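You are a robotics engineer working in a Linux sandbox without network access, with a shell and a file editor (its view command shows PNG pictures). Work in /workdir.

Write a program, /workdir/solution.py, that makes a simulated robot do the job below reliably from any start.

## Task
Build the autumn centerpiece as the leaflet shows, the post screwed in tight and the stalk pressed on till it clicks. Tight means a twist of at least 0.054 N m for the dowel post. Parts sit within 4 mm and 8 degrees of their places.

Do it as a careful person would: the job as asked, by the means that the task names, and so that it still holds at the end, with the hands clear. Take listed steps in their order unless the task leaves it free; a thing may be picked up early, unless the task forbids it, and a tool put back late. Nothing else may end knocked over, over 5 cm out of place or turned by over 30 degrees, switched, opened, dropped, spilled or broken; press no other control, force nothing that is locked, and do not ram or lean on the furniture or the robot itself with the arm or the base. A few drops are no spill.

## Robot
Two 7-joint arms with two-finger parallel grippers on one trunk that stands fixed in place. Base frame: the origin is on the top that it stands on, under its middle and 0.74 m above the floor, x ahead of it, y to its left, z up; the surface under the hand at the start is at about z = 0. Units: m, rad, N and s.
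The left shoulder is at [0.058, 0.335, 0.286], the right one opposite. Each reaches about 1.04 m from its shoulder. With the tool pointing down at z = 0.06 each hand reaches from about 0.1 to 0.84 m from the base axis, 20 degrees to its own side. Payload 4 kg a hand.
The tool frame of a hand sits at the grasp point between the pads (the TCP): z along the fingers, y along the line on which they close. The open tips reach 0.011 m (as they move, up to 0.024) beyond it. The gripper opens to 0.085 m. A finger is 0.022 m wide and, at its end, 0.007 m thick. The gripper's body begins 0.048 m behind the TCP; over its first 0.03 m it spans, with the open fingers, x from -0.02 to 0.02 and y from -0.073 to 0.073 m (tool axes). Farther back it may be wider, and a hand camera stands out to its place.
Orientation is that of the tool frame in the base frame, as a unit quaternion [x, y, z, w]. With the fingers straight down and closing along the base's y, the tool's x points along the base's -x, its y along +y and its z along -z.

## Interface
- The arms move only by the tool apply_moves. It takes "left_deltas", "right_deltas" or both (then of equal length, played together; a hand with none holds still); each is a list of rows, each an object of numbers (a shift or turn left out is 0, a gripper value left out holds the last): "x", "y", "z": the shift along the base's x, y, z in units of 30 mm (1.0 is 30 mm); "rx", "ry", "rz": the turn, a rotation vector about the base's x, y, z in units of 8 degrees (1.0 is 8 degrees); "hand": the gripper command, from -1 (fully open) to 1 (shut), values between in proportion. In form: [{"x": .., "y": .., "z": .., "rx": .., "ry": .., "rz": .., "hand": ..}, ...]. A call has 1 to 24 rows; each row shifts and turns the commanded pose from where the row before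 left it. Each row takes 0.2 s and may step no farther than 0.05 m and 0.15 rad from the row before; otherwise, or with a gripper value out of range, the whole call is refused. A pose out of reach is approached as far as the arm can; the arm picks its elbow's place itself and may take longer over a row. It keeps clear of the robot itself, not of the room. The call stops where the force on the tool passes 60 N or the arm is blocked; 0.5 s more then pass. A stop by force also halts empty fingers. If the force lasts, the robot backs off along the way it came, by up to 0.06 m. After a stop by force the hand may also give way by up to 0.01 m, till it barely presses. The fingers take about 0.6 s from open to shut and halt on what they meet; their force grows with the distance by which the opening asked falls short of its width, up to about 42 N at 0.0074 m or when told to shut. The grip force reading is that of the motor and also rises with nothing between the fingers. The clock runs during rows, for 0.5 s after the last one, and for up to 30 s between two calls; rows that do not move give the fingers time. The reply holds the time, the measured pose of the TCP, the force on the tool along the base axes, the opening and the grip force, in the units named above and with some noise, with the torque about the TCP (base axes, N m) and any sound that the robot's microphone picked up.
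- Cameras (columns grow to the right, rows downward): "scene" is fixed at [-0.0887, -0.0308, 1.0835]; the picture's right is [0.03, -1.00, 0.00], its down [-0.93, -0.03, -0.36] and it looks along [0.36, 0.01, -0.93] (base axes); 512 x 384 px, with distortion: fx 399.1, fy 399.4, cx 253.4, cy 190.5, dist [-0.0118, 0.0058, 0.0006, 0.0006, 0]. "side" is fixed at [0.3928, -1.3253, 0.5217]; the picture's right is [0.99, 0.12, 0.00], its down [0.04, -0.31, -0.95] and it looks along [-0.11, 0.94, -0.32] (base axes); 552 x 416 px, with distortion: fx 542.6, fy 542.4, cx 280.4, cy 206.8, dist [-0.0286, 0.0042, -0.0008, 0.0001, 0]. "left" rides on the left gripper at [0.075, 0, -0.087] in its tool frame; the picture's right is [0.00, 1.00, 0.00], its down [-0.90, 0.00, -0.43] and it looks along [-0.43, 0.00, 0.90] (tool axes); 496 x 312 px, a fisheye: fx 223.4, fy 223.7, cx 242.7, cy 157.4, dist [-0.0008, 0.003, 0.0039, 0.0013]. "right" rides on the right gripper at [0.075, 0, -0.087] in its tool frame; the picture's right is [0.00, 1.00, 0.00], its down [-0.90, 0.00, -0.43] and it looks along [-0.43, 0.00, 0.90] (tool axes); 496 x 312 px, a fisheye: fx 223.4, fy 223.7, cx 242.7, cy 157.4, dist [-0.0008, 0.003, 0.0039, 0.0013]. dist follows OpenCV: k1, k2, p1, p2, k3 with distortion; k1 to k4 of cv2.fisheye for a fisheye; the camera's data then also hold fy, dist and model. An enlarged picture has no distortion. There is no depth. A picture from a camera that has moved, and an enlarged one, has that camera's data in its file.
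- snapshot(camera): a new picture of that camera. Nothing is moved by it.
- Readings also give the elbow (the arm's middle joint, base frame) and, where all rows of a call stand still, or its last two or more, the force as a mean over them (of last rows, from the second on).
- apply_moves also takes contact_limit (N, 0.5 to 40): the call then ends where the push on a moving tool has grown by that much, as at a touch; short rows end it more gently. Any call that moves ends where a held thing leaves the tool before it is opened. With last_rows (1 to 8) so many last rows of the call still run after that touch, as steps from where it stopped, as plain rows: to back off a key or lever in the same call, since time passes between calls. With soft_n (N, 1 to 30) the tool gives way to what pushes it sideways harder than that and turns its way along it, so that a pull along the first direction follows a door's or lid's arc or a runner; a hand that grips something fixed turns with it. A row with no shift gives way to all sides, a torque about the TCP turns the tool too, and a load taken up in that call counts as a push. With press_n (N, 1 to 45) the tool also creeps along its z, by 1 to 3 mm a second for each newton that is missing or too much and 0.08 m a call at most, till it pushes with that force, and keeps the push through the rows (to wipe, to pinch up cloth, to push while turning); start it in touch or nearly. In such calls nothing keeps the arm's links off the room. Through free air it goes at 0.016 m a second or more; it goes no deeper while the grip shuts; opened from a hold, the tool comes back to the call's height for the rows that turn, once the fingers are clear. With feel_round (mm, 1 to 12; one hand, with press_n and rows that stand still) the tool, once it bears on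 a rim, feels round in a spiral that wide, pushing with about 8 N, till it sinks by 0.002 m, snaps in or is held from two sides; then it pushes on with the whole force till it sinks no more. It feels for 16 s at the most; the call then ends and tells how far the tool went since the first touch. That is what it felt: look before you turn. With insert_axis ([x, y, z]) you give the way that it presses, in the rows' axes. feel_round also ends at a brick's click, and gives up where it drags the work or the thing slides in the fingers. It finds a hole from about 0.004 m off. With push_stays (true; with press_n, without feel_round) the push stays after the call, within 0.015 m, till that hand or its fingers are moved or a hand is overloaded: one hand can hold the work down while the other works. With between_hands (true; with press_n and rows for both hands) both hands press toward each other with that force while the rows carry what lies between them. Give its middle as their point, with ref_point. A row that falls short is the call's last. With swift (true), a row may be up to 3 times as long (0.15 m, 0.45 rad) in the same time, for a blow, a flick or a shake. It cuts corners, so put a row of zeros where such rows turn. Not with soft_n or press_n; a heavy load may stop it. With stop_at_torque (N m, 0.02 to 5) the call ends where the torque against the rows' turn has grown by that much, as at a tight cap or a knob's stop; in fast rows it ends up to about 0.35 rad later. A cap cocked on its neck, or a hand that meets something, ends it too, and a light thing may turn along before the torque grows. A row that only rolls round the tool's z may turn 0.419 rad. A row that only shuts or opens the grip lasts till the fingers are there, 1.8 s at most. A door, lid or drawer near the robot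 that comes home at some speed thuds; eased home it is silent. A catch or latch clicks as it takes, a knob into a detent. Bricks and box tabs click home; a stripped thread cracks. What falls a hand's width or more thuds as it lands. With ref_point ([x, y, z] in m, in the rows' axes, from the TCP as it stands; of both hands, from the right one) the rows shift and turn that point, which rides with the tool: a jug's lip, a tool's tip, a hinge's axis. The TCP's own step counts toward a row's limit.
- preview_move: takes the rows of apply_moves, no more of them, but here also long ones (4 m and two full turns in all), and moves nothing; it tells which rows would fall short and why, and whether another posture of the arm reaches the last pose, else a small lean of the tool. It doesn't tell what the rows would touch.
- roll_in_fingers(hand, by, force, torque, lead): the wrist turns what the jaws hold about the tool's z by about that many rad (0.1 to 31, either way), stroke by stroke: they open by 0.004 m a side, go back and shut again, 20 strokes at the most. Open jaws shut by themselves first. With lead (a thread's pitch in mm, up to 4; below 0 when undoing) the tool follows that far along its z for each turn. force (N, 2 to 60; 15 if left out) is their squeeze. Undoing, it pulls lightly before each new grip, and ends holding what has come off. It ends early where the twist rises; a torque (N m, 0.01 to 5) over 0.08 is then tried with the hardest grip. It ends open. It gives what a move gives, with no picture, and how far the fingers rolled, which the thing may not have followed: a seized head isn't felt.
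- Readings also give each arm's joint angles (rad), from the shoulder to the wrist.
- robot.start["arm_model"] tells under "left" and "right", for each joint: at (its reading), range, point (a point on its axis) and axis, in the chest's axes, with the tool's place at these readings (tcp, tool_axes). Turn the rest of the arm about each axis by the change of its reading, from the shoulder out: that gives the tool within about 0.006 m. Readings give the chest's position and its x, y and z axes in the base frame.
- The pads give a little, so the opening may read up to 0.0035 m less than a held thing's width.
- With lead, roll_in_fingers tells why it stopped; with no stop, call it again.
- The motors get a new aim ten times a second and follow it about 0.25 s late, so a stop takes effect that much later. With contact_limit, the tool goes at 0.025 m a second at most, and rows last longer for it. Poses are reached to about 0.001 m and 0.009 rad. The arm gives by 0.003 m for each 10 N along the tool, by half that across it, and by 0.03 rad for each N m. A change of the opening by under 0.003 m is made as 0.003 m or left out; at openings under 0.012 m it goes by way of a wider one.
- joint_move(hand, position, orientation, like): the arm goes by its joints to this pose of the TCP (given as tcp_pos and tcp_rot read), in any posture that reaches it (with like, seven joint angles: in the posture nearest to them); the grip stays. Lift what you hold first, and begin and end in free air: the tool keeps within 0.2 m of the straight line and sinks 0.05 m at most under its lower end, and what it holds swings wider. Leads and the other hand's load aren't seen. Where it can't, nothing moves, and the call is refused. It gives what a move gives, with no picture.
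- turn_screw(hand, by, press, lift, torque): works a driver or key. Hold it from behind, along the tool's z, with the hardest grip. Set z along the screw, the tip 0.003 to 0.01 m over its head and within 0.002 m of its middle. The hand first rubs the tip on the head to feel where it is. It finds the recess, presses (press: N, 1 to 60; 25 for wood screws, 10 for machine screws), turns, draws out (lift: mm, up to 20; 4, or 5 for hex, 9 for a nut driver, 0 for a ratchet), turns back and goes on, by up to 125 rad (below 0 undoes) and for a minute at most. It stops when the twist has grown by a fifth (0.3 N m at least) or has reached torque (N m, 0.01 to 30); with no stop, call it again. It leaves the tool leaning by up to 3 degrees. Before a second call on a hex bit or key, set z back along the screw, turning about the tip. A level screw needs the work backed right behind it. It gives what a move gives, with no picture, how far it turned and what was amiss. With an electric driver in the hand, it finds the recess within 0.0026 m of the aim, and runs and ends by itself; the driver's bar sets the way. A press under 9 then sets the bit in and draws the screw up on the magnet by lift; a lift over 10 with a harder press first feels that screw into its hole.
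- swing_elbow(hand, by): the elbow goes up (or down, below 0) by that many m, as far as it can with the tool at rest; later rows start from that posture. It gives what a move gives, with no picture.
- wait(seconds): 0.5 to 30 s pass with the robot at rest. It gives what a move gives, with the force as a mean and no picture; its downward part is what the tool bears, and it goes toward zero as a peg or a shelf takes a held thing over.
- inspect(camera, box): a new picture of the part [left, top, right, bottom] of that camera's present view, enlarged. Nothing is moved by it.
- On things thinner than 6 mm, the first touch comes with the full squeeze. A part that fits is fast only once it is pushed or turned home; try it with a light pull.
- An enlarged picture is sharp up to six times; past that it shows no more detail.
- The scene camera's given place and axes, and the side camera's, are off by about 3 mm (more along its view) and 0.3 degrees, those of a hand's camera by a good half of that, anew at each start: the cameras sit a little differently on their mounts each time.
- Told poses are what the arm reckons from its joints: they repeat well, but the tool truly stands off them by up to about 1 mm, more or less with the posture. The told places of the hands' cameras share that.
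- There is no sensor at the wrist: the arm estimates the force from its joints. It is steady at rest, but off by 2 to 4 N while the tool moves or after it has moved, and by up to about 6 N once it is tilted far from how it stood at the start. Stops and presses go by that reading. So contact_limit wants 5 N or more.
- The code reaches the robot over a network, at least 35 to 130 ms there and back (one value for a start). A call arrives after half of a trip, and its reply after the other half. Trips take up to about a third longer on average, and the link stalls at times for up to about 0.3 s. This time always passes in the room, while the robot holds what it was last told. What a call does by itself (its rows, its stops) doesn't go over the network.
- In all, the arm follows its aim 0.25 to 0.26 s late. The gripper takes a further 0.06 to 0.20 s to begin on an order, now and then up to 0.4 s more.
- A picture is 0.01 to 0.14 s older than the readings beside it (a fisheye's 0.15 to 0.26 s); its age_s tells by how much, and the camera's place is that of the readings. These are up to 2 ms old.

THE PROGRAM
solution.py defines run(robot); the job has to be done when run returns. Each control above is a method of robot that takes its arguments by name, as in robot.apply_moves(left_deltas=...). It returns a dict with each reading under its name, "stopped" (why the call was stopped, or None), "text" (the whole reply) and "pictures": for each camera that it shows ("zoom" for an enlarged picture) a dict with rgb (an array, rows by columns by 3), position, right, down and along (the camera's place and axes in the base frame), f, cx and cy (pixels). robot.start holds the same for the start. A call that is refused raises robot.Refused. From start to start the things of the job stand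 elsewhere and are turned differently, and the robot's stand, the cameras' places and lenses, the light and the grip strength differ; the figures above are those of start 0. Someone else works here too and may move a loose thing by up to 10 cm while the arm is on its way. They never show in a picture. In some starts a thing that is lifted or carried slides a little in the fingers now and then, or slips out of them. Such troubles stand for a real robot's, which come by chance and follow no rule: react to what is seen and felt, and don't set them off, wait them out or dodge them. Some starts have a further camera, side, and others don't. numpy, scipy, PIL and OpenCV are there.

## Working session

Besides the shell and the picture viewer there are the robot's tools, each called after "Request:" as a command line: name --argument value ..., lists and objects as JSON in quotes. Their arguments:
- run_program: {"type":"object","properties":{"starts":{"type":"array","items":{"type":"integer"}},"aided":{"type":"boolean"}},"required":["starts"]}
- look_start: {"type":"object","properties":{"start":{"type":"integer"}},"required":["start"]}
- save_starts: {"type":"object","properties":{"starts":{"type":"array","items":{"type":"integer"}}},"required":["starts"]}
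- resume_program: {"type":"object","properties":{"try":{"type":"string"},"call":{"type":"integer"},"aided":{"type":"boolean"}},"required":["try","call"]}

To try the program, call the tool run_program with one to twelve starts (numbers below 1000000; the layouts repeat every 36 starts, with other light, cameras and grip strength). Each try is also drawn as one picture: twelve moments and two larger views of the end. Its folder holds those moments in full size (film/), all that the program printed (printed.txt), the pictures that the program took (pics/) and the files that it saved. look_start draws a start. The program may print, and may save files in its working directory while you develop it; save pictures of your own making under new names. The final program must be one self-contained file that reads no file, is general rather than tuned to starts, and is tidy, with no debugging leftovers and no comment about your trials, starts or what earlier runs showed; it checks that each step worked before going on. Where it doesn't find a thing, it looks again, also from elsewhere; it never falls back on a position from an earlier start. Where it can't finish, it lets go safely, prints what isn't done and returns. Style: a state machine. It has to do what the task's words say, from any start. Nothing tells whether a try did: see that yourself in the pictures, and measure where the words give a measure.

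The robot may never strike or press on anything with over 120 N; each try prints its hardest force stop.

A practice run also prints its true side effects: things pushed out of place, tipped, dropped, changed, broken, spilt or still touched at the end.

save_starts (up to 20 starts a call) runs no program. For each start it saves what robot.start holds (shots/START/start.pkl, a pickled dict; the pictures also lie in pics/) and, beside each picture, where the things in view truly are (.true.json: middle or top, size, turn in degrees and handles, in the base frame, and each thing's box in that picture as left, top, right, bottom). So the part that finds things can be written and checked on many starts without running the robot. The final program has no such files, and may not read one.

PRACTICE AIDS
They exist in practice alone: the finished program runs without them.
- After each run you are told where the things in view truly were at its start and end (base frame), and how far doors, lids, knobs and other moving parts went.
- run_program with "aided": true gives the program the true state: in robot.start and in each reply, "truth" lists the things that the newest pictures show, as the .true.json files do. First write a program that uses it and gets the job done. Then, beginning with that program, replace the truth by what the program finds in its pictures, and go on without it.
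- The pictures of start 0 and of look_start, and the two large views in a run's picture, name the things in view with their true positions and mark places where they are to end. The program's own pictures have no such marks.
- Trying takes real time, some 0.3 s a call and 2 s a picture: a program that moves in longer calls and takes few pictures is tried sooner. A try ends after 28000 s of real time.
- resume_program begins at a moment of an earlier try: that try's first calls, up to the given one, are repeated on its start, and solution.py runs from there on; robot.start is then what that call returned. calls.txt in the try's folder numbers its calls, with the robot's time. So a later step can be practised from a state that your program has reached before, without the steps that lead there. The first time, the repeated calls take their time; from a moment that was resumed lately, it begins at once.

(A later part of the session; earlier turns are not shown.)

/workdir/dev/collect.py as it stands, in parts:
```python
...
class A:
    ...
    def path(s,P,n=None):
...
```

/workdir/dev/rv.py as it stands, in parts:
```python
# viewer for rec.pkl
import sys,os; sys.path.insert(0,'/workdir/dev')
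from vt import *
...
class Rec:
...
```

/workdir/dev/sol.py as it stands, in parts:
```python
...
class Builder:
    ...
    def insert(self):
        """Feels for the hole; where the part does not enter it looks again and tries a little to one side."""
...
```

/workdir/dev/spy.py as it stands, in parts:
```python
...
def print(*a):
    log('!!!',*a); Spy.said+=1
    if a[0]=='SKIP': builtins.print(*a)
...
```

```bash
cd /workdir && cat src/e_arm.py
```

```text
# ---------------------------------------------------------------- the arms

OPEN = 0.085
TOUCH, PUSH, FIRM = 8, 13, 18      # N: what ends a move that should be free, and one that seats a part
UPPER_ARM, FOREARM, WRIST = 0.4208, 0.3144, 0.3095


def camera_pose(data):
    axes = np.array([data['right'], data['down'], data['along']]).T
    return Pose(data['position'], Rotation.from_matrix(axes).as_matrix())


def rows_between(start, poses):
    rows = []
    for pose in poses:
        step = np.r_[(pose.p - start.p) / 0.03, rotvec(pose.axes @ start.axes.T) / (8 * DEG)]
        rows.append(dict(zip(('x', 'y', 'z', 'rx', 'ry', 'rz'), map(float, step))))
        start = pose
    return rows


def straight(start, end, step=0.045):
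    count = max(np.linalg.norm(end.p - start.p) / step,
                np.linalg.norm(rotvec(end.axes @ start.axes.T)) / 0.14, 1)
    count = int(np.ceil(count))
    return [start.toward(end, (i + 1) / count) for i in range(count)]


def off_mast(points):
    """Level distance from the mast that carries the scene camera."""
    return np.hypot(points[..., 0] - 0.014 + 0.25 * points[..., 2], points[..., 1])


class Posture:
    """An arm with its elbow up, at one pose or many.

    Its values: the wrist's azimuth, elevation and distance from the shoulder, and the wrist's roll, bend and twist.
    """

    def __init__(self, arm, values):
        self.arm, self.values = arm, values
        self.azimuth, self.elevation, self.distance, self.roll, self.bend, self.twist = values.T

    @classmethod
    def of(cls, arm, places, axes):
        x, y, z = (places - WRIST * axes[..., 2] - arm.shoulder).T
        wrist = [np.arctan2(y, x), np.arctan2(z, np.hypot(x, y)), np.sqrt(x * x + y * y + z * z)]
        hand = cls(arm, np.array(2 * wrist).T).forearm().swapaxes(-1, -2) @ axes
        turn = np.arctan2(hand[..., 2, 1], -hand[..., 2, 0])
        return cls(arm, np.array(wrist + [np.arctan2(hand[..., 1, 2], hand[..., 0, 2]),
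                                          np.arccos(np.clip(hand[..., 2, 2], -1, 1)), wrap(np.pi + arm.sign * turn)]).T)

    def angle_of(self, link, other):
        """Between a link of the arm and the line from the shoulder to the wrist."""
        return np.arccos(np.clip((link ** 2 + self.distance ** 2 - other ** 2) / (2 * link * self.distance), -1, 1))

    def forearm(self):
        pitch = np.pi / 2 - self.elevation + self.angle_of(FOREARM, UPPER_ARM)
        return Rotation.from_euler('ZY', np.array([self.azimuth, pitch]).T).as_matrix()

    def point(self, distance, elevation):
        direction = heading(self.azimuth).T * np.cos(elevation) + np.multiply.outer(UP, np.sin(elevation))
        return self.arm.shoulder + (distance * direction).T

    def elbow(self):
        return self.point(UPPER_ARM, self.elevation + self.angle_of(UPPER_ARM, FOREARM))

    def tool(self):
        hand = np.array([self.roll, self.bend, self.arm.sign * (self.twist - np.pi)]).T
        axes = self.forearm() @ Rotation.from_euler('ZYZ', hand).as_matrix()
        return self.point(self.distance, self.elevation) + WRIST * axes[..., 2], axes

    def joints(self):
        upper, lower = self.angle_of(UPPER_ARM, FOREARM), self.angle_of(FOREARM, UPPER_ARM)
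        return np.array([-self.arm.sign * self.azimuth, np.pi / 2 - self.elevation - upper, 0.0, upper + lower,
                         self.arm.sign * self.roll, self.bend, self.twist])

    def margin(self, room):
        """How far it is from a joint's limit, the shelf, the camera's mast and the idle arm; 1 is at ease."""
        elbow, wrist, (place, axes) = self.elbow(), self.point(self.distance, self.elevation), self.tool()
        limb = np.concatenate([np.linspace(place - 0.045 * axes[..., 2], wrist, 5), [(2 * wrist + elbow) / 3]])
        gaps = [off_mast(limb).min(0) - 0.082, off_mast(elbow) - 0.115]
        gaps += [np.linalg.norm((limb - pole)[..., :2], axis=-1).min(0) - 0.12
                 for pole in (self.arm.other.shoulder, room.parking(self.arm.other).p)]
        outermost = np.maximum(elbow[..., 1], wrist[..., 1])
        return np.min([(self.distance - 0.262) / 0.04, (0.715 - self.distance) / 0.04,
                       (self.distance * np.cos(self.elevation) - 0.1) / 0.05, (2.6 - abs(self.azimuth)) / 0.2,
                       (2.4 - abs(self.roll)) / 0.4, (1.98 - self.bend) / 0.15, (self.bend - 0.25) / 0.2,
                       (2.87 - abs(self.twist)) / 0.25, (room.shelf_y - 0.04 - outermost) / 0.04,
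                       np.min(gaps, 0) / 0.04], axis=0)

    def strain(self, room):
        """A cost that grows toward those limits, and is infinite a little beyond them."""
        margin = np.maximum(self.margin(room), -0.2)
        return np.where(margin > -0.2, np.exp(-2 * margin) + 2 * np.exp(-10 * margin), np.inf)


class Arm:
    """One arm: its readings, the pose last asked of it, and what it holds."""

    def __init__(self, robot, side):
        self.robot, self.side = robot, side
        self.sign = 1 if side == 'left' else -1
        self.shoulder = np.array([0.059, 0.335 * self.sign, 0.286])
        self.other = None
        self.load = None             # the held part, with its pose in the tool frame
        self.cast = 0.0              # of its camera's colours
        self.clicks = 0
        self.blocked = False         # whether it has failed to follow a route
        self.read(robot.start)
        self.aim = self.pose
        self.lens = robot.start['pictures'][side]
        self.mount = self.pose.inverse() @ camera_pose(self.lens)

    def read(self, reply):
        def reading(name):
            return np.array(reply[f'{self.side}_{name}'], float)
        self.pose = Pose(reading('tcp_pos'), Rotation.from_quat(reading('tcp_rot')).as_matrix())
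        self.joints, self.elbow, self.width = reading('joint angles'), reading('elbow'), float(reading('grip_width'))

    def call(self, control, **arguments):
        """Runs a control. After a stop, or a control that moves by itself, the aim is where the tool is."""
        reply = getattr(self.robot, control)(**arguments)
        self.read(reply)
        self.other.read(reply)
        self.clicks += any(line.startswith('heard') and ('snap' in line or 'click' in line)
                           for line in reply['text'].splitlines())
        if reply['stopped'] or control != 'apply_moves':
            self.aim = self.pose
        return reply

    def play(self, poses, opening=None, **options):
        """Runs through the poses, one a row. Returns the last reply."""
        rows = rows_between(self.aim, poses)
        if opening is not None:
            rows[0]['hand'] = float(np.clip(1 - 2 * opening / OPEN, -1, 1))
        for first in range(0, len(rows), 24):
            self.aim = poses[min(first + 24, len(poses)) - 1]
            reply = self.call('apply_moves', **{f'{self.side}_deltas': rows[first:first + 24]}, **options)
            if reply['stopped']:
                break
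        return reply

    def slide(self, target, step=0.045, **options):
        return self.play(straight(self.aim, target, step) + [target], **options)

    def set_fingers(self, opening):
        row = {'hand': float(np.clip(1 - 2 * opening / OPEN, -1, 1))}
        return self.call('apply_moves', **{f'{self.side}_deltas': [row]})

    def picture(self, box, focus):
        data = self.robot.inspect(camera=self.side, box=[int(edge) for edge in box])['pictures']['zoom']
        tool = Pose(self.pose.p, camera_pose(data).axes @ self.mount.axes.T)
        return Picture(data, tool @ self.mount, tool, self.width, focus, self.load and self.held(), self.cast)

    def pixels(self, points):
        """Where points of the tool frame show in the fisheye picture."""
        seen = self.mount.into(points)
        angle = np.arctan2(np.linalg.norm(seen[..., :2], axis=-1, keepdims=True), seen[..., 2:])
        return [self.lens['cx'], self.lens['cy']] + self.lens['f'] * angle * unit(seen[..., :2])

    def would_see(self, pose, points):
        """Whether the camera sees the points past the fingers and their load, with the tool at a pose."""
        points, eye = pose.into(points), self.mount.p
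        pixels = self.pixels(points)
        within = ((pixels > 15) & (pixels < np.array(self.lens['rgb'].shape[1::-1]) - 15)).all(-1)
        return within & ~behind_fingers(eye, points, self.width) & ~self.load.covers(eye, points)

    def look(self, point, reach):
        """An enlarged picture of what lies within reach of a point."""
        point_in_hand = self.pose.into(point)
        half = np.clip(self.lens['f'] * np.arctan(reach / np.linalg.norm(point_in_hand - self.mount.p)), 42, 150)
        middle = np.clip(self.pixels(point_in_hand), half, np.array(self.lens['rgb'].shape[1::-1]) - half)
        return self.picture(np.r_[middle - half, middle + half], point)

    def look_wide(self):
        """Two enlarged pictures of the table beyond the fingers."""
        camera = self.pose @ self.mount
        sight = camera.axes @ [0, -0.3, 1]
        focus = camera.p + sight * (0.03 - camera.p[2]) / sight[2]
        x, y = self.lens['cx'], self.lens['cy']
        return [self.picture([left, y - 147, left + 170, y + 23], focus) for left in (x - 155, x - 15)]

    def calibrate(self):
        """Finds where the camera truly sits from where it sees the finger pads."""
        pictures = []
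        for opening in (0.03, 0.06):
            self.set_fingers(opening)
            pictures.append(self.look(self.pose.out([0, 0, 0.003]), opening / 2 + 0.016))
        found = fit(lambda now, picture: pad_edges(picture.tool.shifted(now.p), picture.opening), (), Pose([0, 0, 0]),
                    self.pose.p, freedom((1.8, 1.3, 2.2), axes=self.pose.axes), pictures, effort=3)
        if found.support > 0.6:
            self.mount = self.mount.shifted(-found.pose.p @ self.pose.axes)
        self.set_fingers(OPEN)

    def held(self):
        """The held part as it stands in the room."""
        return Part(self.load.kind, self.pose @ self.load.pose)

    def balls(self):
        hand = hand_balls(min(max(self.width, 0), OPEN))
        return hand if self.load is None else np.vstack([hand, part_balls(self.load)])

    def posture(self, places, axes):
        return Posture.of(self, places, axes)

    def route(self, start, end, room):
        """Straight up, across by the arm's joints and above everything, and straight down."""
        first, last = (self.posture(pose.p, pose.axes).values for pose in
                       (self.clear_of(room, start), self.clear_of(room, end)))
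        if start is self.aim:
            first[5] = self.joints[6] + wrap(first[5] - self.joints[6])
        count = int(np.linalg.norm((last - first) / [0.07, 0.09, 0.035, 0.1, 0.1, 0.12])) + 2
        places, axes = Posture(self, np.linspace(first, last, count)).tool()
        needed = places[:, 2] + room.rise(self.balls(), places, axes, 0.022)
        needed = ndimage.maximum_filter1d(needed, 5, mode='nearest')
        hill = np.minimum(np.maximum.accumulate(needed), np.maximum.accumulate(needed[::-1])[::-1])
        places[:, 2] = np.maximum(places[:, 2], hill)
        across = [Pose(*pair) for pair in zip(places, axes)]
        stops = [start, across[0], *across, across[-1], end, end]
        return [pose for pair in zip(stops, stops[1:]) for pose in straight(*pair)]

    def reaches(self, room, *ends):
        """Whether the arm can go from where it is to these poses, one after the other."""
        poses = [pose for pair in zip((self.aim, *ends), ends) for pose in self.route(*pair, room)]
        posture = self.posture(np.array([pose.p for pose in poses]), np.array([pose.axes for pose in poses]))
        margin = posture.margin(room)
        if margin.min() < min(-0.3, margin[0] - 0.1):
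            return False
        picks = sorted(set(np.linspace(len(poses) - 1, 0, 24).round().astype(int)))
        rows = rows_between(self.aim, [poses[i] for i in picks])
        try:
            return 'fall short' not in self.robot.preview_move(**{f'{self.side}_deltas': rows})['text']
        except self.robot.Refused:
            return False

    def travel(self, end, room, opening=None):
        """Follows a route in short legs, and keeps the elbow up between them."""
        if np.linalg.norm(self.aim.p - self.pose.p) > 0.003:
            self.aim = self.pose
        poses = self.route(self.aim, end, room)
        for leg in np.array_split(poses, (len(poses) + 13) // 14):
            if np.linalg.norm(self.elbow - self.posture(self.pose.p, self.pose.axes).elbow()) > 0.055:
                self.call('swing_elbow', hand=self.side, by=0.2)
            self.expect_at(leg[-1], self.play([*leg, leg[-1]], opening))

    def tangled(self):
        """Whether the arm has got far from the posture that its routes count on."""
        return self.blocked or abs(self.joints - self.posture(self.pose.p, self.pose.axes).joints()).max() > 1.3

    def unwind(self, pose):
        """Goes to a high pose by the joints, out of whatever posture the arm has got into."""
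        self.blocked = False
        self.slide(self.pose.raised(max(pose.p[2] - self.pose.p[2], 0)))
        self.call('joint_move', hand=self.side, position=pose.p.tolist(),
                  orientation=Rotation.from_matrix(pose.axes).as_quat().tolist(),
                  like=self.posture(pose.p, pose.axes).joints().tolist())

    def go(self, end, step=0.02, **options):
        """A straight move that must get there."""
        self.expect_at(end, self.slide(end, step, **options))

    def dock(self, target, gap, tip=(0, 0, 0)):
        """Comes to a gap above the target. Returns the aim that makes up for the arm's miss at a point of the tool."""
        self.go(target.raised(gap), contact_limit=TOUCH)
        return target.shifted(target.raised(gap).out(tip) - self.pose.out(tip))

    def clear_of(self, room, pose, margin=0.015):
        """The pose, raised as far as needed for the hand and its load to be above everything."""
        return pose.raised(max(room.rise(self.balls(), pose.p[None], pose.axes[None], margin)[0], 0))

    def expect_at(self, pose, reply):
        if reply['stopped']:
            raise Trouble(f"the {self.side} arm was stopped on its way: {reply['stopped']}")
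        off = self.pose.gap_to(pose)
        if off > 0.008:
            self.aim, self.blocked = self.pose, True
            raise Trouble(f'the {self.side} arm fell short by {off:.3f} m')
```

```bash
cd /workdir && grep -v "stops so far" runs/034_start126/printed.txt | grep -v preview > /tmp/p126.txt; grep -n "SKIP\|no place from" /tmp/p126.txt | head -20; n=$(grep -n "no place from" /tmp/p126.txt | head -1 | cut -d: -f1); sed -n "$((n-45)),$((n+14))p" /tmp/p126.txt | cut -c1-220; grep -n "preview" runs/034_start126/printed.txt | wc -l
```

```text
1:SKIP lilac pumpkin at post
2:SKIP cream pumpkin at post
3:SKIP holder at holder right
0sed: invalid option -- '4'
Usage: sed [OPTION]... {script-only-if-no-other-script} [input-file]...

  -n, --quiet, --silent
                 suppress automatic printing of pattern space
      --debug
                 annotate program execution
  -e script, --expression=script
                 add the script to the commands to be executed
  -f script-file, --file=script-file
                 add the contents of script-file to the commands to be executed
  --follow-symlinks
                 follow symlinks when processing in place
  -i[SUFFIX], --in-place[=SUFFIX]
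                 edit files in place (makes backup if SUFFIX supplied)
  -l N, --line-length=N
                 specify the desired line-wrap length for the 'l' command
  --posix
                 disable all GNU extensions.
  -E, -r, --regexp-extended
                 use extended regular expressions in the script
                 (for portability use POSIX -E).
  -s, --separate
                 consider files as separate rather than as a single,
                 continuous long stream.
      --sandbox
                 operate in sandbox mode (disable e/r/w commands).
  -u, --unbuffered
                 load minimal amounts of data from the input files and flush
                 the output buffers more often
  -z, --null-data
                 separate lines by NUL characters
      --help     display this help and exit
      --version  output version information and exit

If no -e, --expression, -f, or --file option is given, then the first
non-option argument is taken as the sed script to interpret.  All
remaining arguments are names of input files; if no input files are
specified, then the standard input is read.

GNU sed home page: <https://www.gnu.org/software/sed/>.
General help using GNU software: <https://www.gnu.org/gethelp/>.
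```

```bash
cd /workdir && ls runs/034_start126; cat dev/st.py; cat dev/spy.py
```

```text
calls.txt
film
film.png
log.txt
pics
printed.txt
rec.pkl
solution.py
# python3 dev/st.py 022_start4 'cone right' [maxlines] : the log of one step
import sys
n=int(sys.argv[3]) if len(sys.argv)>3 else 60; skip=int(sys.argv[4]) if len(sys.argv)>4 else 0
on=False; out=[]
for l in open(f'/workdir/runs/{sys.argv[1]}/log.txt'):
    t=l[6:].strip()
    if t.startswith('=='): on=sys.argv[2] in t
    if on: out.append(' '.join(l.split())[:170].replace('the force on the tool changed by as much as was asked','touch'))
print('\n'.join(out[skip:skip+n]))
# practice-only recording: pictures, truth, fits, calls
import pickle,time,traceback,builtins
NAMES={'dowel post':POST,'large wooden leaf':LARGE_LEAF,'small wooden leaf':SMALL_LEAF,'orange wooden pumpkin':ORANGE,'lilac wooden pumpkin':LILAC,'cream wooden pumpkin':CREAM,'pegged pine cone':CONE,'candle holder':HOLDER,'red silk dahlia':RED,'yellow silk dahlia':YELLOW,'pink silk dahlia':PINK,'dinner candle':CANDLE,'centerpiece plank':PLANK}
np.set_printoptions(precision=1,suppress=True,linewidth=220,floatmode='fixed')
class Spy: log=None; clock=0; B=None; state=''; n=0; truth=None; out=None; calls=0; t0=time.time(); depth=0
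def log(*a):
    Spy.log=Spy.log or open('log.txt','w'); builtins.print('%5.0f'%Spy.clock,*a,file=Spy.log,flush=True)
def print(*a):
    log('!!!',*a); Spy.said+=1
    if a[0]=='SKIP': builtins.print(*a)
class TimeUp(Exception): pass
Spy.cap=3900
Spy.said=0; Spy.where=[]
def watch(T):
    B=Spy.B; busy=B.todo and Spy.state not in('choose','locate','search','survey','plan') and B.step.kind
    for t in T:
        kind=NAMES.get(t['name']); same=[w for w in Spy.where if w['name']==t['name']]; twins=2 if kind in(CONE,HOLDER,CANDLE) else 1
        d=[np.linalg.norm(np.subtract(w['centre'],t['centre'])) for w in same]
        if not same or (min(d)>0.03 and len(same)<twins): Spy.where.append(dict(t)); continue
        if kind is busy and (B.arm.load or Spy.state!='grasp'):
            if min(d)>0.003: min(same,key=lambda w:w.get('age',1e9) if twins>1 and 'age' in w and w['step']==B.step.name else 1e6+np.linalg.norm(np.subtract(w['centre'],B.part.middle))).update(t,age=0,step=B.step.name)
            continue
        w=same[int(np.argmin(d))]
        if min(d)>0.006 or abs(w.get('tilt',0)-t.get('tilt',0))>10:
            if not any(p.kind is kind and np.linalg.norm(p.middle-t['centre'])<0.006 for p in B.room.built): log('    ~~ moved',t['name'],np.array(w['centre'])*1000,'->',np.array(t['centre'])*1000,'tilt',w.get('tilt'),t.get('tilt'),'yaw',w.get('yaw'),t.get('yaw'))
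            w.update(t)
def keep(rec):
    Spy.out=Spy.out or open('rec.pkl','wb'); pickle.dump(rec,Spy.out); Spy.out.flush()
def pp(p): return (p.p,p.axes)
class Tap:
    def __init__(s,robot): s._r=robot; s.start=robot.start; s.Refused=robot.Refused
    def __getattr__(s,name):
        def f(**k):
            if time.time()-Spy.t0>Spy.cap: raise TimeUp()
            r=getattr(s._r,name)(**k); Spy.calls+=1; Spy.clock=r.get('clock',Spy.clock) or Spy.clock
            if r.get('truth') is not None and name=='inspect': Spy.truth=r['truth']; watch(Spy.truth)
            if 'left_wrist_force' in r: Spy.F={a:np.array(r[a+'_wrist_force']) for a in('left','right')}
            if name=='inspect': Spy.raw=r['pictures']['zoom']
            extra=[l for l in r['text'].split('\n') if l.strip() and not l.startswith(('clock','left_','right_','chest','stopped')) and not any(w in l for w in('joints allow','head pan','hardest press')) and name!='swing_elbow'] if name not in('inspect','preview_move') else []
            if name=='preview_move' and 'fall short' in r['text']:
                if Spy.clock!=getattr(Spy,'pv',0): log('    preview:',r['text'][:150].replace('\n',' '))
                Spy.pv=Spy.clock
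            elif name=='joint_move': log('    joint_move #%d'%Spy.calls,r['stopped'])
            elif r['stopped'] and name not in('preview_move','swing_elbow') or extra:
                a=Spy.B.arm.side; log('   ',name,'#%d'%Spy.calls,(r['stopped'] or '').split(';')[0].replace('the force on the tool changed by as much as was asked','touch')[:110],'|'.join(extra)[:160],'F',np.array(r[a+'_wrist_force']),'z %.1f'%(r[a+'_tcp_pos'][2]*1000))
            return r
        return f
_picture=Arm.picture
def picture(s,box,focus):
    P=_picture(s,box,focus); P.n=Spy.n; P.truth=Spy.truth; Spy.n+=1; B=Spy.B
    keep(dict(type='pic',n=P.n,state=Spy.state,step=B.step.name if B.todo else '',side=s.side,cast=s.cast,loose=[(p.kind.name,pp(p.pose)) for p in B.room.loose],png=cv2.imencode('.png',Spy.raw['rgb'])[1],pic={k:Spy.raw[k] for k in('f','cx','cy')},camera=pp(P.camera),tool=pp(P.tool),width=P.opening,focus=focus,truth=Spy.truth,load=P.load and (P.load.kind.name,pp(P.load.pose)),built=[(p.kind.name,pp(p.pose)) for p in B.room.built],plank=B.room.plank and pp(B.room.plank),trays={k:pp(t) for k,t in B.room.trays.items()},leaflet=B.room.leaflet and pp(B.room.leaflet)))
    return P
Arm.picture=picture
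def vs_truth(kind,pose,T):
    m=pose.out([0,0,0.054 if kind is CANDLE else kind.height/2]); c=[t for t in T or [] if NAMES.get(t['name']) is kind]
    if not c: return 'at %s tilt %.0f'%(m*1000,np.degrees(np.arccos(pose.axis[2])))
    t=min(c,key=lambda t:np.linalg.norm(m-t['centre']))
    return 'err %s tilt %.0f/%d'%((m-t['centre'])*1000,np.degrees(np.arccos(np.clip(pose.axis[2],-1,1))),t['tilt'])
_fit_part=fit_part; FITS=[]
def fit_part(kind,pose,motions,pictures,*a,**k):
    f=_fit_part(kind,pose,motions,pictures,*a,**k); FITS.append((kind,f,pictures)); return f
def note(tag,kind,pose):
    c=[x for x in FITS if x[0] is kind]; k,f,P=min(c[::-1],key=lambda x:np.linalg.norm(x[1].pose.p-pose.p))
    keep(dict(type='fit',tag=tag,kind=kind.name,pose=pp(f.pose),pics=[p.n for p in P],support=f.support,fill=f.fill,state=Spy.state))
    log('   ',tag,kind.name,'pics',[p.n for p in P],'%.2f(%.2f)+%.2f'%(f.support,f.weakest,f.fill),vs_truth(kind,f.pose,P[-1].truth)); FITS.clear()
def spy(name,after=None,is_state=True):
    old=getattr(Builder,name)
    def f(s,*a,**k):
        if is_state:
            Spy.state=name
            if name=='choose' and s.todo: log('==',s.step.name,'#%d'%Spy.calls,'real %.0f'%(time.time()-Spy.t0))
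            elif name=='review': log('== review',s.doubted[-1].name,'#%d'%Spy.calls)
            elif name in('search','resurvey','recover','set_down','leave','press','screw','drag'): log('  ',name,'#%d'%Spy.calls)
        before=s.arm.load and s.arm.load.pose
        try: r=old(s,*a,**k)
        except Trouble:
            if FITS and name in('grasp','see_load','see_guide','locate','check'): note('FAILED',FITS[-1][0],FITS[-1][1].pose)
            raise
        try: after and after(s,before)
        except Exception as e: log('    (hook failed)',name,repr(e))
        return r
    f.__name__=name; setattr(Builder,name,f)
def after_survey(s,_):
    for p in s.room.loose:
        c=[x for x in FITS if x[1].pose is p.pose][0]; log('    survey',p.kind.name,'%.2f'%c[1].score,vs_truth(p.kind,p.pose,[t for P in c[2] for t in P.truth or []]))
    log('    missing',[k.name for k in s.missing()],'cast',s.left.cast*100,s.right.cast*100); FITS.clear()
def after_load(s,before):
    now=s.arm.load.pose; note('load d%s %.1fdeg'%((now.p-before.p)*1000,np.degrees(np.arccos(min(1,now.axis@before.axis)))),s.arm.load.kind,s.arm.held().pose)
def after_guide(s,_): note('guide',s.step.guide,FITS[-1][1].pose)
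def after_plan(s,_):
    g=s.part.pose.inverse()@s.pick.pose; log('    plan',s.arm.side,'stopover' if s.stopover else '','tilt %.0f'%np.degrees(np.arctan2(-g.axes[2,0],-g.axes[2,2])),'price %.1f w %.0f'%(s.pick.grip.price,s.pick.grip.width*1000),'cost %.1f+%.1f open %.0f drop %.0f'%(s.pick.cost,s.place.cost,s.pick.opening*1000,s.place.drop*1000),'#%d'%Spy.calls)
def after_depth(s,_):
    if s.arm.load: log('    %s foot z %.1f'%(Spy.state,s.arm.held().pose.p[2]*1000),'F',Spy.F[s.arm.side],'w %.1f'%(s.arm.width*1000),'#%d'%Spy.calls)
for n in('review','abandon','drag','calibrate','done','resurvey','choose','search','grasp','carry','screw','press','release','set_down','leave','recover'): spy(n)
spy('survey',after_survey); spy('locate',lambda s,_:note('locate',s.part.kind,s.part.pose)); spy('plan',after_plan)
spy('insert',after_depth); spy('lower',after_depth); spy('check',lambda s,_:note('check',FITS[-1][0],FITS[-1][1].pose))
spy('see_load',after_load,False); spy('see_guide',after_guide,False)
TRIES=9
_finish=Builder.finish
def finish(s):
    if not s.todo or s.todo[0].kind is POST: return _finish(s)
    print('SKIP',s.step.name); s.todo.pop(0); s.troubles=0; s.last_seen=None; return s.choose
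Builder.finish=finish
def run(robot):
    Spy.B=Builder(Tap(robot))
    try: Spy.B.run()
    except TimeUp: log('!!! time is up')
    except Exception: log(traceback.format_exc()); raise
    log('END',len(Spy.B.todo),'real %.0f'%(time.time()-Spy.t0))
```

```bash
cd /workdir && python3 dev/st.py 034_start126 'holder at' 90; echo; python3 dev/st.py 034_start126 'lilac' 50; head -24 runs/034_start126/log.txt | cut -c1-150
```

```text
2753 == holder at holder left #1552 real 2379
2771 FAILED holder pics [345] 0.23(0.23)+0.24 err [-301.2 -44.5 -10.6] tilt 0/0
2771 !!! locate: the holder is not where it was
2771 recover #1561
2782 == holder at holder left #1563 real 2402
2798 locate holder pics [346, 347] 1.11(1.05)+0.75 err [ 0.5 -0.3 0.0] tilt 0/0
2798 plan left tilt 20 price 0.0 w 34 cost 0.1+2.1 open 50 drop 0 #1574
2817 load d[-0.9 -0.2 1.1] 0.5deg holder pics [350] 0.96(0.96)+0.65 err [ 0.1 1.0 -1.6] tilt 0/0
2831 guide plank pics [351, 352] 0.96(0.95)+0.64 err [ 0.2 0.3 -0.9] tilt 0/0
2831 load d[-0.3 -0.1 0.6] 0.3deg holder pics [353] 0.97(0.97)+0.73 err [-0.0 -0.8 -1.8] tilt 0/0
2839 load d[-0.2 0.1 0.2] 0.1deg holder pics [354] 0.95(0.95)+0.77 err [-0.6 -1.8 -1.6] tilt 0/0
2839 guide plank pics [351, 352, 354] 0.95(0.94)+0.61 err [ 0.3 0.2 -0.7] tilt 0/0
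2844 insert foot z 21.8 F [-1.0 -0.5 0.7] w 33.6 #1598
2846 lower foot z 20.1 F [-1.7 -0.1 4.0] w 33.6 #1599
2869 check holder pics [356, 357] 0.57(0.43)+0.59 err [-1.3 2.7 12.9] tilt 39/0
2869 == holder at holder right #1612 real 2479
2869 search #1612
3022 == holder at holder right #1691 real 2568
3022 FAILED holder pics [374] 0.20(0.20)+0.20 err [-16.8 984.8 -18.2] tilt 0/0
3022 !!! locate: there is no place from which to look at the holder
3022 recover #1691
3026 == holder at holder right #1693 real 2569
3026 !!! locate: there is no place from which to look at the holder
3026 recover #1693
3028 == holder at holder right #1695 real 2570
3028 !!! locate: there is no place from which to look at the holder
3028 recover #1695
3031 == holder at holder right #1697 real 2572
3031 !!! locate: there is no place from which to look at the holder
3031 recover #1697
3034 == holder at holder right #1699 real 2573
3034 !!! locate: there is no place from which to look at the holder
3034 recover #1699
3036 == holder at holder right #1701 real 2574
3036 !!! locate: there is no place from which to look at the holder
3036 recover #1701
3039 == holder at holder right #1703 real 2575
3039 !!! locate: there is no place from which to look at the holder
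3039 recover #1703
3042 == holder at holder right #1705 real 2577
3042 !!! locate: there is no place from which to look at the holder
3042 recover #1705
3044 == holder at holder right #1707 real 2578
3044 !!! locate: there is no place from which to look at the holder
3044 recover #1707
3047 == holder at holder right #1709 real 2579
3047 !!! locate: there is no place from which to look at the holder
3047 recover #1709
3050 !!! SKIP holder at holder right

428 == lilac pumpkin at post #198 real 682
443 locate lilac pumpkin pics [53, 54] 1.62(1.61)+0.96 err [-0.1 0.9 -2.0] tilt 0/0
443 plan right tilt 40 price 0.9 w 48 cost 2.6+1.0 open 63 drop 0 #210
460 load d[-0.3 0.0 -0.6] 0.1deg lilac pumpkin pics [57] 1.13(1.13)+0.98 err [-0.3 0.3 -0.4] tilt 0/0
467 apply_moves #222 heard: thud F [ 3.9 -0.3 -3.5] z 222.7
468 apply_moves #223 heard: thud, thud F [ 3.7 0.2 -3.7] z 222.6
468 DROPPED at [ 278.9 -266.1 222.6]
468 !!! carry: dropped on purpose
468 recover #223
471 == lilac pumpkin at post #225 real 731
471 search #225
477 ~~ moved lilac wooden pumpkin [ 102.0 -440.0 52.0] -> [-543.0 -819.0 -717.0] tilt 0 80 yaw -89.0 35.0
477 ~~ moved yellow silk dahlia [ 35.0 -489.0 31.0] -> [ 5.0 -578.0 31.0] tilt 0 180 yaw 31.0 76.0
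610 !!! search: the lilac pumpkin is nowhere to be seen
610 recover #311
613 == lilac pumpkin at post #313 real 834
613 search #313
783 !!! search: the lilac pumpkin is nowhere to be seen
783 recover #411
786 == lilac pumpkin at post #413 real 967
786 search #413
936 !!! search: the lilac pumpkin is nowhere to be seen
936 recover #502
940 == lilac pumpkin at post #504 real 1081
940 search #504
1090 !!! search: the lilac pumpkin is nowhere to be seen
1090 recover #594
1093 == lilac pumpkin at post #596 real 1185
1093 search #596
1260 !!! search: the lilac pumpkin is nowhere to be seen
1260 recover #690
1263 == lilac pumpkin at post #692 real 1297
1263 search #692
1412 !!! search: the lilac pumpkin is nowhere to be seen
1412 recover #780
1415 == lilac pumpkin at post #782 real 1406
1415 search #782
1563 !!! search: the lilac pumpkin is nowhere to be seen
1563 recover #870
1566 == lilac pumpkin at post #872 real 1503
1566 search #872
1735 !!! search: the lilac pumpkin is nowhere to be seen
1735 recover #968
1738 == lilac pumpkin at post #970 real 1611
1738 search #970
1885 !!! search: the lilac pumpkin is nowhere to be seen
1885 recover #1058
1888 !!! SKIP lilac pumpkin at post
   85     survey post 1.05 err [ 1.2  0.9 -0.7] tilt 1/0
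   85     survey large leaf 1.90 err [ 1.5 -0.2 -1.9] tilt 1/0
   85     survey orange pumpkin 1.53 err [ 0.3  0.4 -0.3] tilt 0/0
   85     survey small leaf 1.69 err [-0.8 -0.2 -2.7] tilt 1/0
   85     survey lilac pumpkin 1.82 err [-1.5  0.3 -1.4] tilt 0/0
   85     survey cream pumpkin 1.40 err [ 0.2  0.3 -0.6] tilt 0/0
   85     survey stalk 1.57 at [ 277.5 -486.1   15.8] tilt 96
   85     survey cone 1.45 err [-1.0  1.2 -0.4] tilt 0/0
   85     survey cone 1.30 err [ 1.4  1.5 -0.4] tilt 1/0
   85     survey holder 1.37 err [-0.7  0.5 -2.9] tilt 0/0
   85     survey holder 1.12 err [ 1.0  0.5 -2.8] tilt 0/0
   85     survey yellow dahlia 1.91 err [-2.1  0.4  1.2] tilt 1/0
   85     survey red dahlia 1.39 err [1.2 0.3 4.8] tilt 2/0
   85     survey pink dahlia 1.51 err [-2.7 -0.2  0.6] tilt 6/0
   85     survey candle 1.72 err [1.1 0.6 0.1] tilt 0/0
   85     survey candle 1.60 err [-0.9  0.4 -0.1] tilt 0/0
   85     missing [] cast [0.8 3.0 1.2 0.0] [ 0.9 -0.1 -3.9  0.0]
   85 == post at post #35 real 320
   95     locate post pics [14, 15] 0.80(0.62)+0.50 err [ 0.6 -0.3 -0.5] tilt 0/0
   95     plan left  tilt 0 price 0.0 w 10 cost 0.0+0.1 open 26 drop 0 #44
  110     load d[-0.6 -1.2  0.1] 0.5deg post pics [18] 0.80(0.80)+0.50 err [ 0.1  0.7 -0.6] tilt 0/0
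  122     guide plank pics [19, 20] 1.48(1.45)+0.68 err [ 0.3  0.8 -0.1] tilt 0/0
  122     load d[-1.2 -0.1  0.1] 0.5deg post pics [21] 0.80(0.80)+0.50 err [-0.7 -0.2 -0.8] tilt 1/0
  128     load d[3.9 0.3 0.2] 1.7deg post pics [22] 0.82(0.82)+0.50 err [ 1.1  0.1 -1.6] tilt 2/1
```

```bash
cd /workdir && cat > dev/t40.py <<'EOF'
import sys; sys.path.insert(0,'/workdir/dev')
from rv import *
R=Rec(sys.argv[1]); prev=None
for n,v in R.pics.items():
    cur={(k,*np.round(p[0]*1000).astype(int).tolist()) for k,p in v['loose']}
    if prev is not None and cur!=prev:
        near=lambda a,S:any(a[0]==b[0] and np.linalg.norm(np.subtract(a[1:],b[1:]))<12 for b in S)
        gone=[a for a in prev if not near(a,cur)]; new=[a for a in cur if not near(a,prev)]
        if gone or new: print(n-1,R.pics[n-1]['state'],R.pics[n-1]['step'][:12],'focus',np.round(R.pics[n-1]['focus']*1000),'GONE',gone,'NEW',new)
    prev=cur
EOF
python3 dev/t40.py 034_start126 | cut -c1-260
```

```text
13 survey post at post focus [ 310. -647.   30.] GONE [] NEW [('holder', 253, 130, 6), ('cone', 441, -580, 9), ('candle', 444, -529, 9), ('orange pumpkin', 258, 60, 9), ('holder', 307, -543, 6), ('small leaf', 346, -421, 16), ('stalk', 274, -501, 17), ('red da
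17 grasp post at post focus [446. 130.  78.] GONE [('post', 446, 130, 9)] NEW []
26 grasp large leaf a focus [346.  90.  20.] GONE [('large leaf', 346, 90, 18)] NEW []
31 insert large leaf a focus [ 299. -225.  175.] GONE [] NEW [('large leaf', 300, -225, 31)]
32 check large leaf a focus [ 300. -225.   34.] GONE [('large leaf', 300, -225, 31)] NEW []
36 grasp orange pumpk focus [258.  61.  30.] GONE [('orange pumpkin', 257, 61, 9)] NEW []
41 insert orange pumpk focus [ 299. -225.  194.] GONE [] NEW [('orange pumpkin', 299, -225, 36)]
42 check orange pumpk focus [ 299. -225.   57.] GONE [('orange pumpkin', 299, -225, 36)] NEW []
46 grasp small leaf a focus [ 347. -421.   20.] GONE [('small leaf', 347, -421, 18)] NEW []
51 insert small leaf a focus [ 298. -224.  176.] GONE [] NEW [('small leaf', 298, -225, 78)]
52 check small leaf a focus [ 298. -225.   80.] GONE [('small leaf', 298, -225, 78)] NEW []
56 grasp lilac pumpki focus [ 102. -439.   16.] GONE [('lilac pumpkin', 102, -439, -1)] NEW []
59 search lilac pumpki focus [ 300. -210.   20.] GONE [('yellow dahlia', 32, -489, 1)] NEW []
60 search lilac pumpki focus [ 300. -430.   20.] GONE [] NEW [('yellow dahlia', 11, -574, 63)]
143 search lilac pumpki focus [500.  10.  20.] GONE [('yellow dahlia', 11, -574, 63)] NEW []
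144 search lilac pumpki focus [ 300. -650.   20.] GONE [('holder', 307, -543, 6)] NEW [('yellow dahlia', 307, -543, 71)]
145 search lilac pumpki focus [ 100. -650.   20.] GONE [] NEW [('holder', -1, -591, 19)]
154 search lilac pumpki focus [ 300. -210.   20.] GONE [('yellow dahlia', 307, -543, 71)] NEW []
155 search lilac pumpki focus [ 300. -430.   20.] GONE [] NEW [('yellow dahlia', 306, -533, 7)]
158 search lilac pumpki focus [ 100. -430.   20.] GONE [('yellow dahlia', 306, -533, 7), ('holder', -1, -591, 19)] NEW [('yellow dahlia', -13, -603, -12)]
160 search lilac pumpki focus [ 500. -430.   20.] GONE [] NEW [('holder', 304, -545, 4)]
232 grasp cream pumpki focus [455.  75.  22.] GONE [('cream pumpkin', 455, 76, 8)] NEW []
237 insert cream pumpki focus [ 298. -225.  188.] GONE [] NEW [('cream pumpkin', 299, -225, 118)]
242 locate cream pumpki focus [ 299. -225.  132.] GONE [('cream pumpkin', 299, -225, 118)] NEW []
247 search cream pumpki focus [ 500. -210.   20.] GONE [] NEW [('cream pumpkin', 503, -352, 1)]
249 locate cream pumpki focus [ 495. -352.   13.] GONE [('cream pumpkin', 503, -352, 1)] NEW []
251 search cream pumpki focus [ 495. -352.   20.] GONE [] NEW [('cream pumpkin', 432, -432, 25)]
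253 locate cream pumpki focus [ 445. -432.   30.] GONE [('cream pumpkin', 432, -432, 25)] NEW []
255 search cream pumpki focus [ 445. -432.   20.] GONE [] NEW [('cream pumpkin', 274, -155, 32)]
257 locate cream pumpki focus [ 273. -161.   45.] GONE [('cream pumpkin', 274, -155, 32)] NEW []
269 search cream pumpki focus [300. 230.  20.] GONE [] NEW [('cream pumpkin', 324, -441, 17)]
271 locate cream pumpki focus [ 325. -435.   30.] GONE [('cream pumpkin', 324, -441, 17)] NEW []
274 search cream pumpki focus [ 300. -430.   20.] GONE [] NEW [('cream pumpkin', 366, -714, 13)]
276 locate cream pumpki focus [ 358. -703.   16.] GONE [('cream pumpkin', 366, -714, 13)] NEW []
279 search cream pumpki focus [ 300. -650.   20.] GONE [('holder', 304, -545, 4)] NEW [('cream pumpkin', 311, -547, 12)]
281 locate cream pumpki focus [ 305. -542.   24.] GONE [('cream pumpkin', 311, -547, 12)] NEW []
288 search cream pumpki focus [ 100. -650.   20.] GONE [('yellow dahlia', -13, -603, -12)] NEW [('holder', -6, -585, 9)]
293 search cream pumpki focus [300.  10.  20.] GONE [] NEW [('yellow dahlia', 246, 122, 8)]
295 search cream pumpki focus [100.  10.  20.] GONE [('yellow dahlia', 246, 122, 8)] NEW []
296 search cream pumpki focus [300. 230.  20.] GONE [] NEW [('cream pumpkin', 617, 55, 4)]
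298 locate cream pumpki focus [614.  46.  15.] GONE [('cream pumpkin', 617, 55, 4)] NEW []
302 search cream pumpki focus [500. 230.  20.] GONE [] NEW [('yellow dahlia', 261, 140, 10)]
304 search cream pumpki focus [300.  10.  20.] GONE [('yellow dahlia', 261, 140, 10)] NEW [('cream pumpkin', 217, -119, 38)]
306 locate cream pumpki focus [ 211. -127.   48.] GONE [('cream pumpkin', 217, -119, 38)] NEW []
311 grasp stalk at pos focus [ 275. -486.   17.] GONE [('stalk', 272, -500, 18)] NEW []
313 carry stalk at pos focus [362. -40.  29.] GONE [] NEW [('stalk', 346, -40, 9)]
317 grasp stalk at pos focus [362. -42.   8.] GONE [('stalk', 347, -42, 9)] NEW []
325 locate cone at cone focus [ 441. -580.   48.] GONE [] NEW [('yellow dahlia', 250, -547, 7)]
326 grasp cone at cone focus [ 441. -580.   45.] GONE [('cone', 441, -580, 10)] NEW []
331 insert cone at cone focus [ 349. -280.   79.] GONE [] NEW [('cone', 349, -281, 14)]
332 check cone at cone focus [ 349. -281.   48.] GONE [('cone', 349, -281, 14)] NEW []
336 grasp cone at cone focus [307. 211.  45.] GONE [('cone', 307, 211, 11)] NEW []
341 insert cone at cone focus [ 230. -198.   80.] GONE [] NEW [('cone', 229, -198, 14)]
342 check cone at cone focus [ 229. -198.   48.] GONE [('cone', 229, -198, 14)] NEW []
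344 locate holder at ho focus [   9. -580.   17.] GONE [('holder', -6, -585, 9)] NEW []
349 grasp holder at ho focus [253. 130.  25.] GONE [('holder', 253, 130, 9)] NEW []
354 insert holder at ho focus [ 412. -286.   61.] GONE [] NEW [('holder', 412, -285, 21)]
357 check holder at ho focus [ 412. -285.   38.] GONE [('holder', 412, -285, 21)] NEW []
359 search holder at ho focus [ 300. -210.   20.] GONE [('yellow dahlia', 250, -547, 7)] NEW []
364 search holder at ho focus [ 300. -430.   20.] GONE [] NEW [('yellow dahlia', 306, -533, 6)]
365 search holder at ho focus [ 100. -430.   20.] GONE [('yellow dahlia', 306, -533, 6)] NEW [('yellow dahlia', 12, -565, -1)]
372 search holder at ho focus [ 100. -650.   20.] GONE [('yellow dahlia', 12, -565, -1)] NEW [('yellow dahlia', 16, -585, 0)]
374 search holder at ho focus [300. 450.  20.] GONE [] NEW [('holder', 394, 714, 28)]
376 locate yellow dahli focus [  15. -585.   47.] GONE [('yellow dahlia', 16, -585, 0)] NEW [('yellow dahlia', 29, -600, 51)]
378 grasp yellow dahli focus [  15. -587.   26.] GONE [('yellow dahlia', 29, -600, 51)] NEW []
380 carry yellow dahli focus [355. -31.  46.] GONE [] NEW [('yellow dahlia', 344, -14, -4)]
382 locate yellow dahli focus [360. -40.  32.] GONE [('yellow dahlia', 344, -14, -4)] NEW [('yellow dahlia', 363, -29, 60)]
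384 grasp yellow dahli focus [362. -30.  29.] GONE [('yellow dahlia', 363, -29, 60)] NEW []
386 carry yellow dahli focus [344. -40.  44.] GONE [] NEW [('yellow dahlia', 315, -40, 3)]
390 grasp yellow dahli focus [343. -38.  12.] GONE [('yellow dahlia', 313, -39, 2)] NEW []
395 insert yellow dahli focus [ 333. -174.   76.] GONE [] NEW [('yellow dahlia', 334, -174, 15)]
396 check yellow dahli focus [ 334. -174.   46.] GONE [('yellow dahlia', 334, -174, 15)] NEW []
400 grasp red dahlia a focus [117.  32.  32.] GONE [('red dahlia', 117, 32, 1)] NEW []
405 insert red dahlia a focus [ 379. -214.   76.] GONE [] NEW [('red dahlia', 379, -214, 15)]
406 check red dahlia a focus [ 379. -214.   46.] GONE [('red dahlia', 379, -214, 15)] NEW []
410 grasp pink dahlia  focus [ 131. -629.   31.] GONE [('pink dahlia', 130, -630, 0)] NEW []
415 insert pink dahlia  focus [ 281. -145.   76.] GONE [] NEW [('pink dahlia', 280, -146, 15)]
416 check pink dahlia  focus [ 280. -146.   46.] GONE [('pink dahlia', 280, -146, 15)] NEW []
420 grasp candle at ho focus [ 444. -529.   68.] GONE [('candle', 444, -529, 10)] NEW []
425 insert candle at ho focus [ 412. -285.  124.] GONE [] NEW [('candle', 412, -285, 35)]
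428 check candle at ho focus [ 412. -285.   86.] GONE [('candle', 412, -285, 35)] NEW []
432 grasp candle at ho focus [446. 202.  68.] GONE [('candle', 446, 202, 10)] NEW []
437 insert candle at ho focus [ 204. -139.  125.] GONE [] NEW [('candle', 204, -139, 35)]
442 locate candle at ho focus [ 204. -139.   86.] GONE [('candle', 204, -139, 35)] NEW [('candle', 203, -137, 23)]
444 grasp candle at ho focus [ 204. -137.   81.] GONE [('candle', 203, -137, 23)] NEW []
449 insert candle at ho focus [ 203. -138.  125.] GONE [] NEW [('candle', 204, -139, 35)]
454 locate candle at ho focus [ 204. -139.   86.] GONE [('candle', 204, -139, 35)] NEW [('candle', 203, -138, 23)]
456 grasp candle at ho focus [ 204. -139.   81.] GONE [('candle', 203, -138, 23)] NEW []
461 insert candle at ho focus [ 204. -138.  125.] GONE [] NEW [('candle', 204, -139, 35)]
466 locate candle at ho focus [ 204. -139.   86.] GONE [('candle', 204, -139, 35)] NEW [('candle', 201, -139, 22)]
468 grasp candle at ho focus [ 202. -139.   80.] GONE [('candle', 201, -139, 22)] NEW []
473 insert candle at ho focus [ 203. -138.  124.] GONE [] NEW [('candle', 204, -139, 35)]
480 grasp candle at ho focus [ 202. -141.   89.] GONE [('candle', 202, -141, 31)] NEW []
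485 insert candle at ho focus [ 203. -138.  125.] GONE [] NEW [('candle', 204, -139, 35)]
490 locate candle at ho focus [ 204. -139.   86.] GONE [('candle', 204, -139, 35)] NEW [('candle', 201, -140, 23)]
492 grasp candle at ho focus [ 201. -140.   81.] GONE [('candle', 201, -140, 23)] NEW []
497 insert candle at ho focus [ 203. -138.  125.] GONE [] NEW [('candle', 204, -139, 35)]
502 locate candle at ho focus [ 204. -139.   86.] GONE [('candle', 204, -139, 35)] NEW [('candle', 203, -138, 22)]
504 grasp candle at ho focus [ 204. -139.   80.] GONE [('candle', 203, -138, 22)] NEW []
509 insert candle at ho focus [ 203. -138.  125.] GONE [] NEW [('candle', 204, -139, 35)]
512 check candle at ho focus [ 204. -139.   86.] GONE [('candle', 204, -139, 35)] NEW [('pink dahlia', 282, -144, 15)]
513 check pink dahlia  focus [ 282. -144.   46.] GONE [('pink dahlia', 282, -144, 15)] NEW [('cone', 231, -197, 14)]
```

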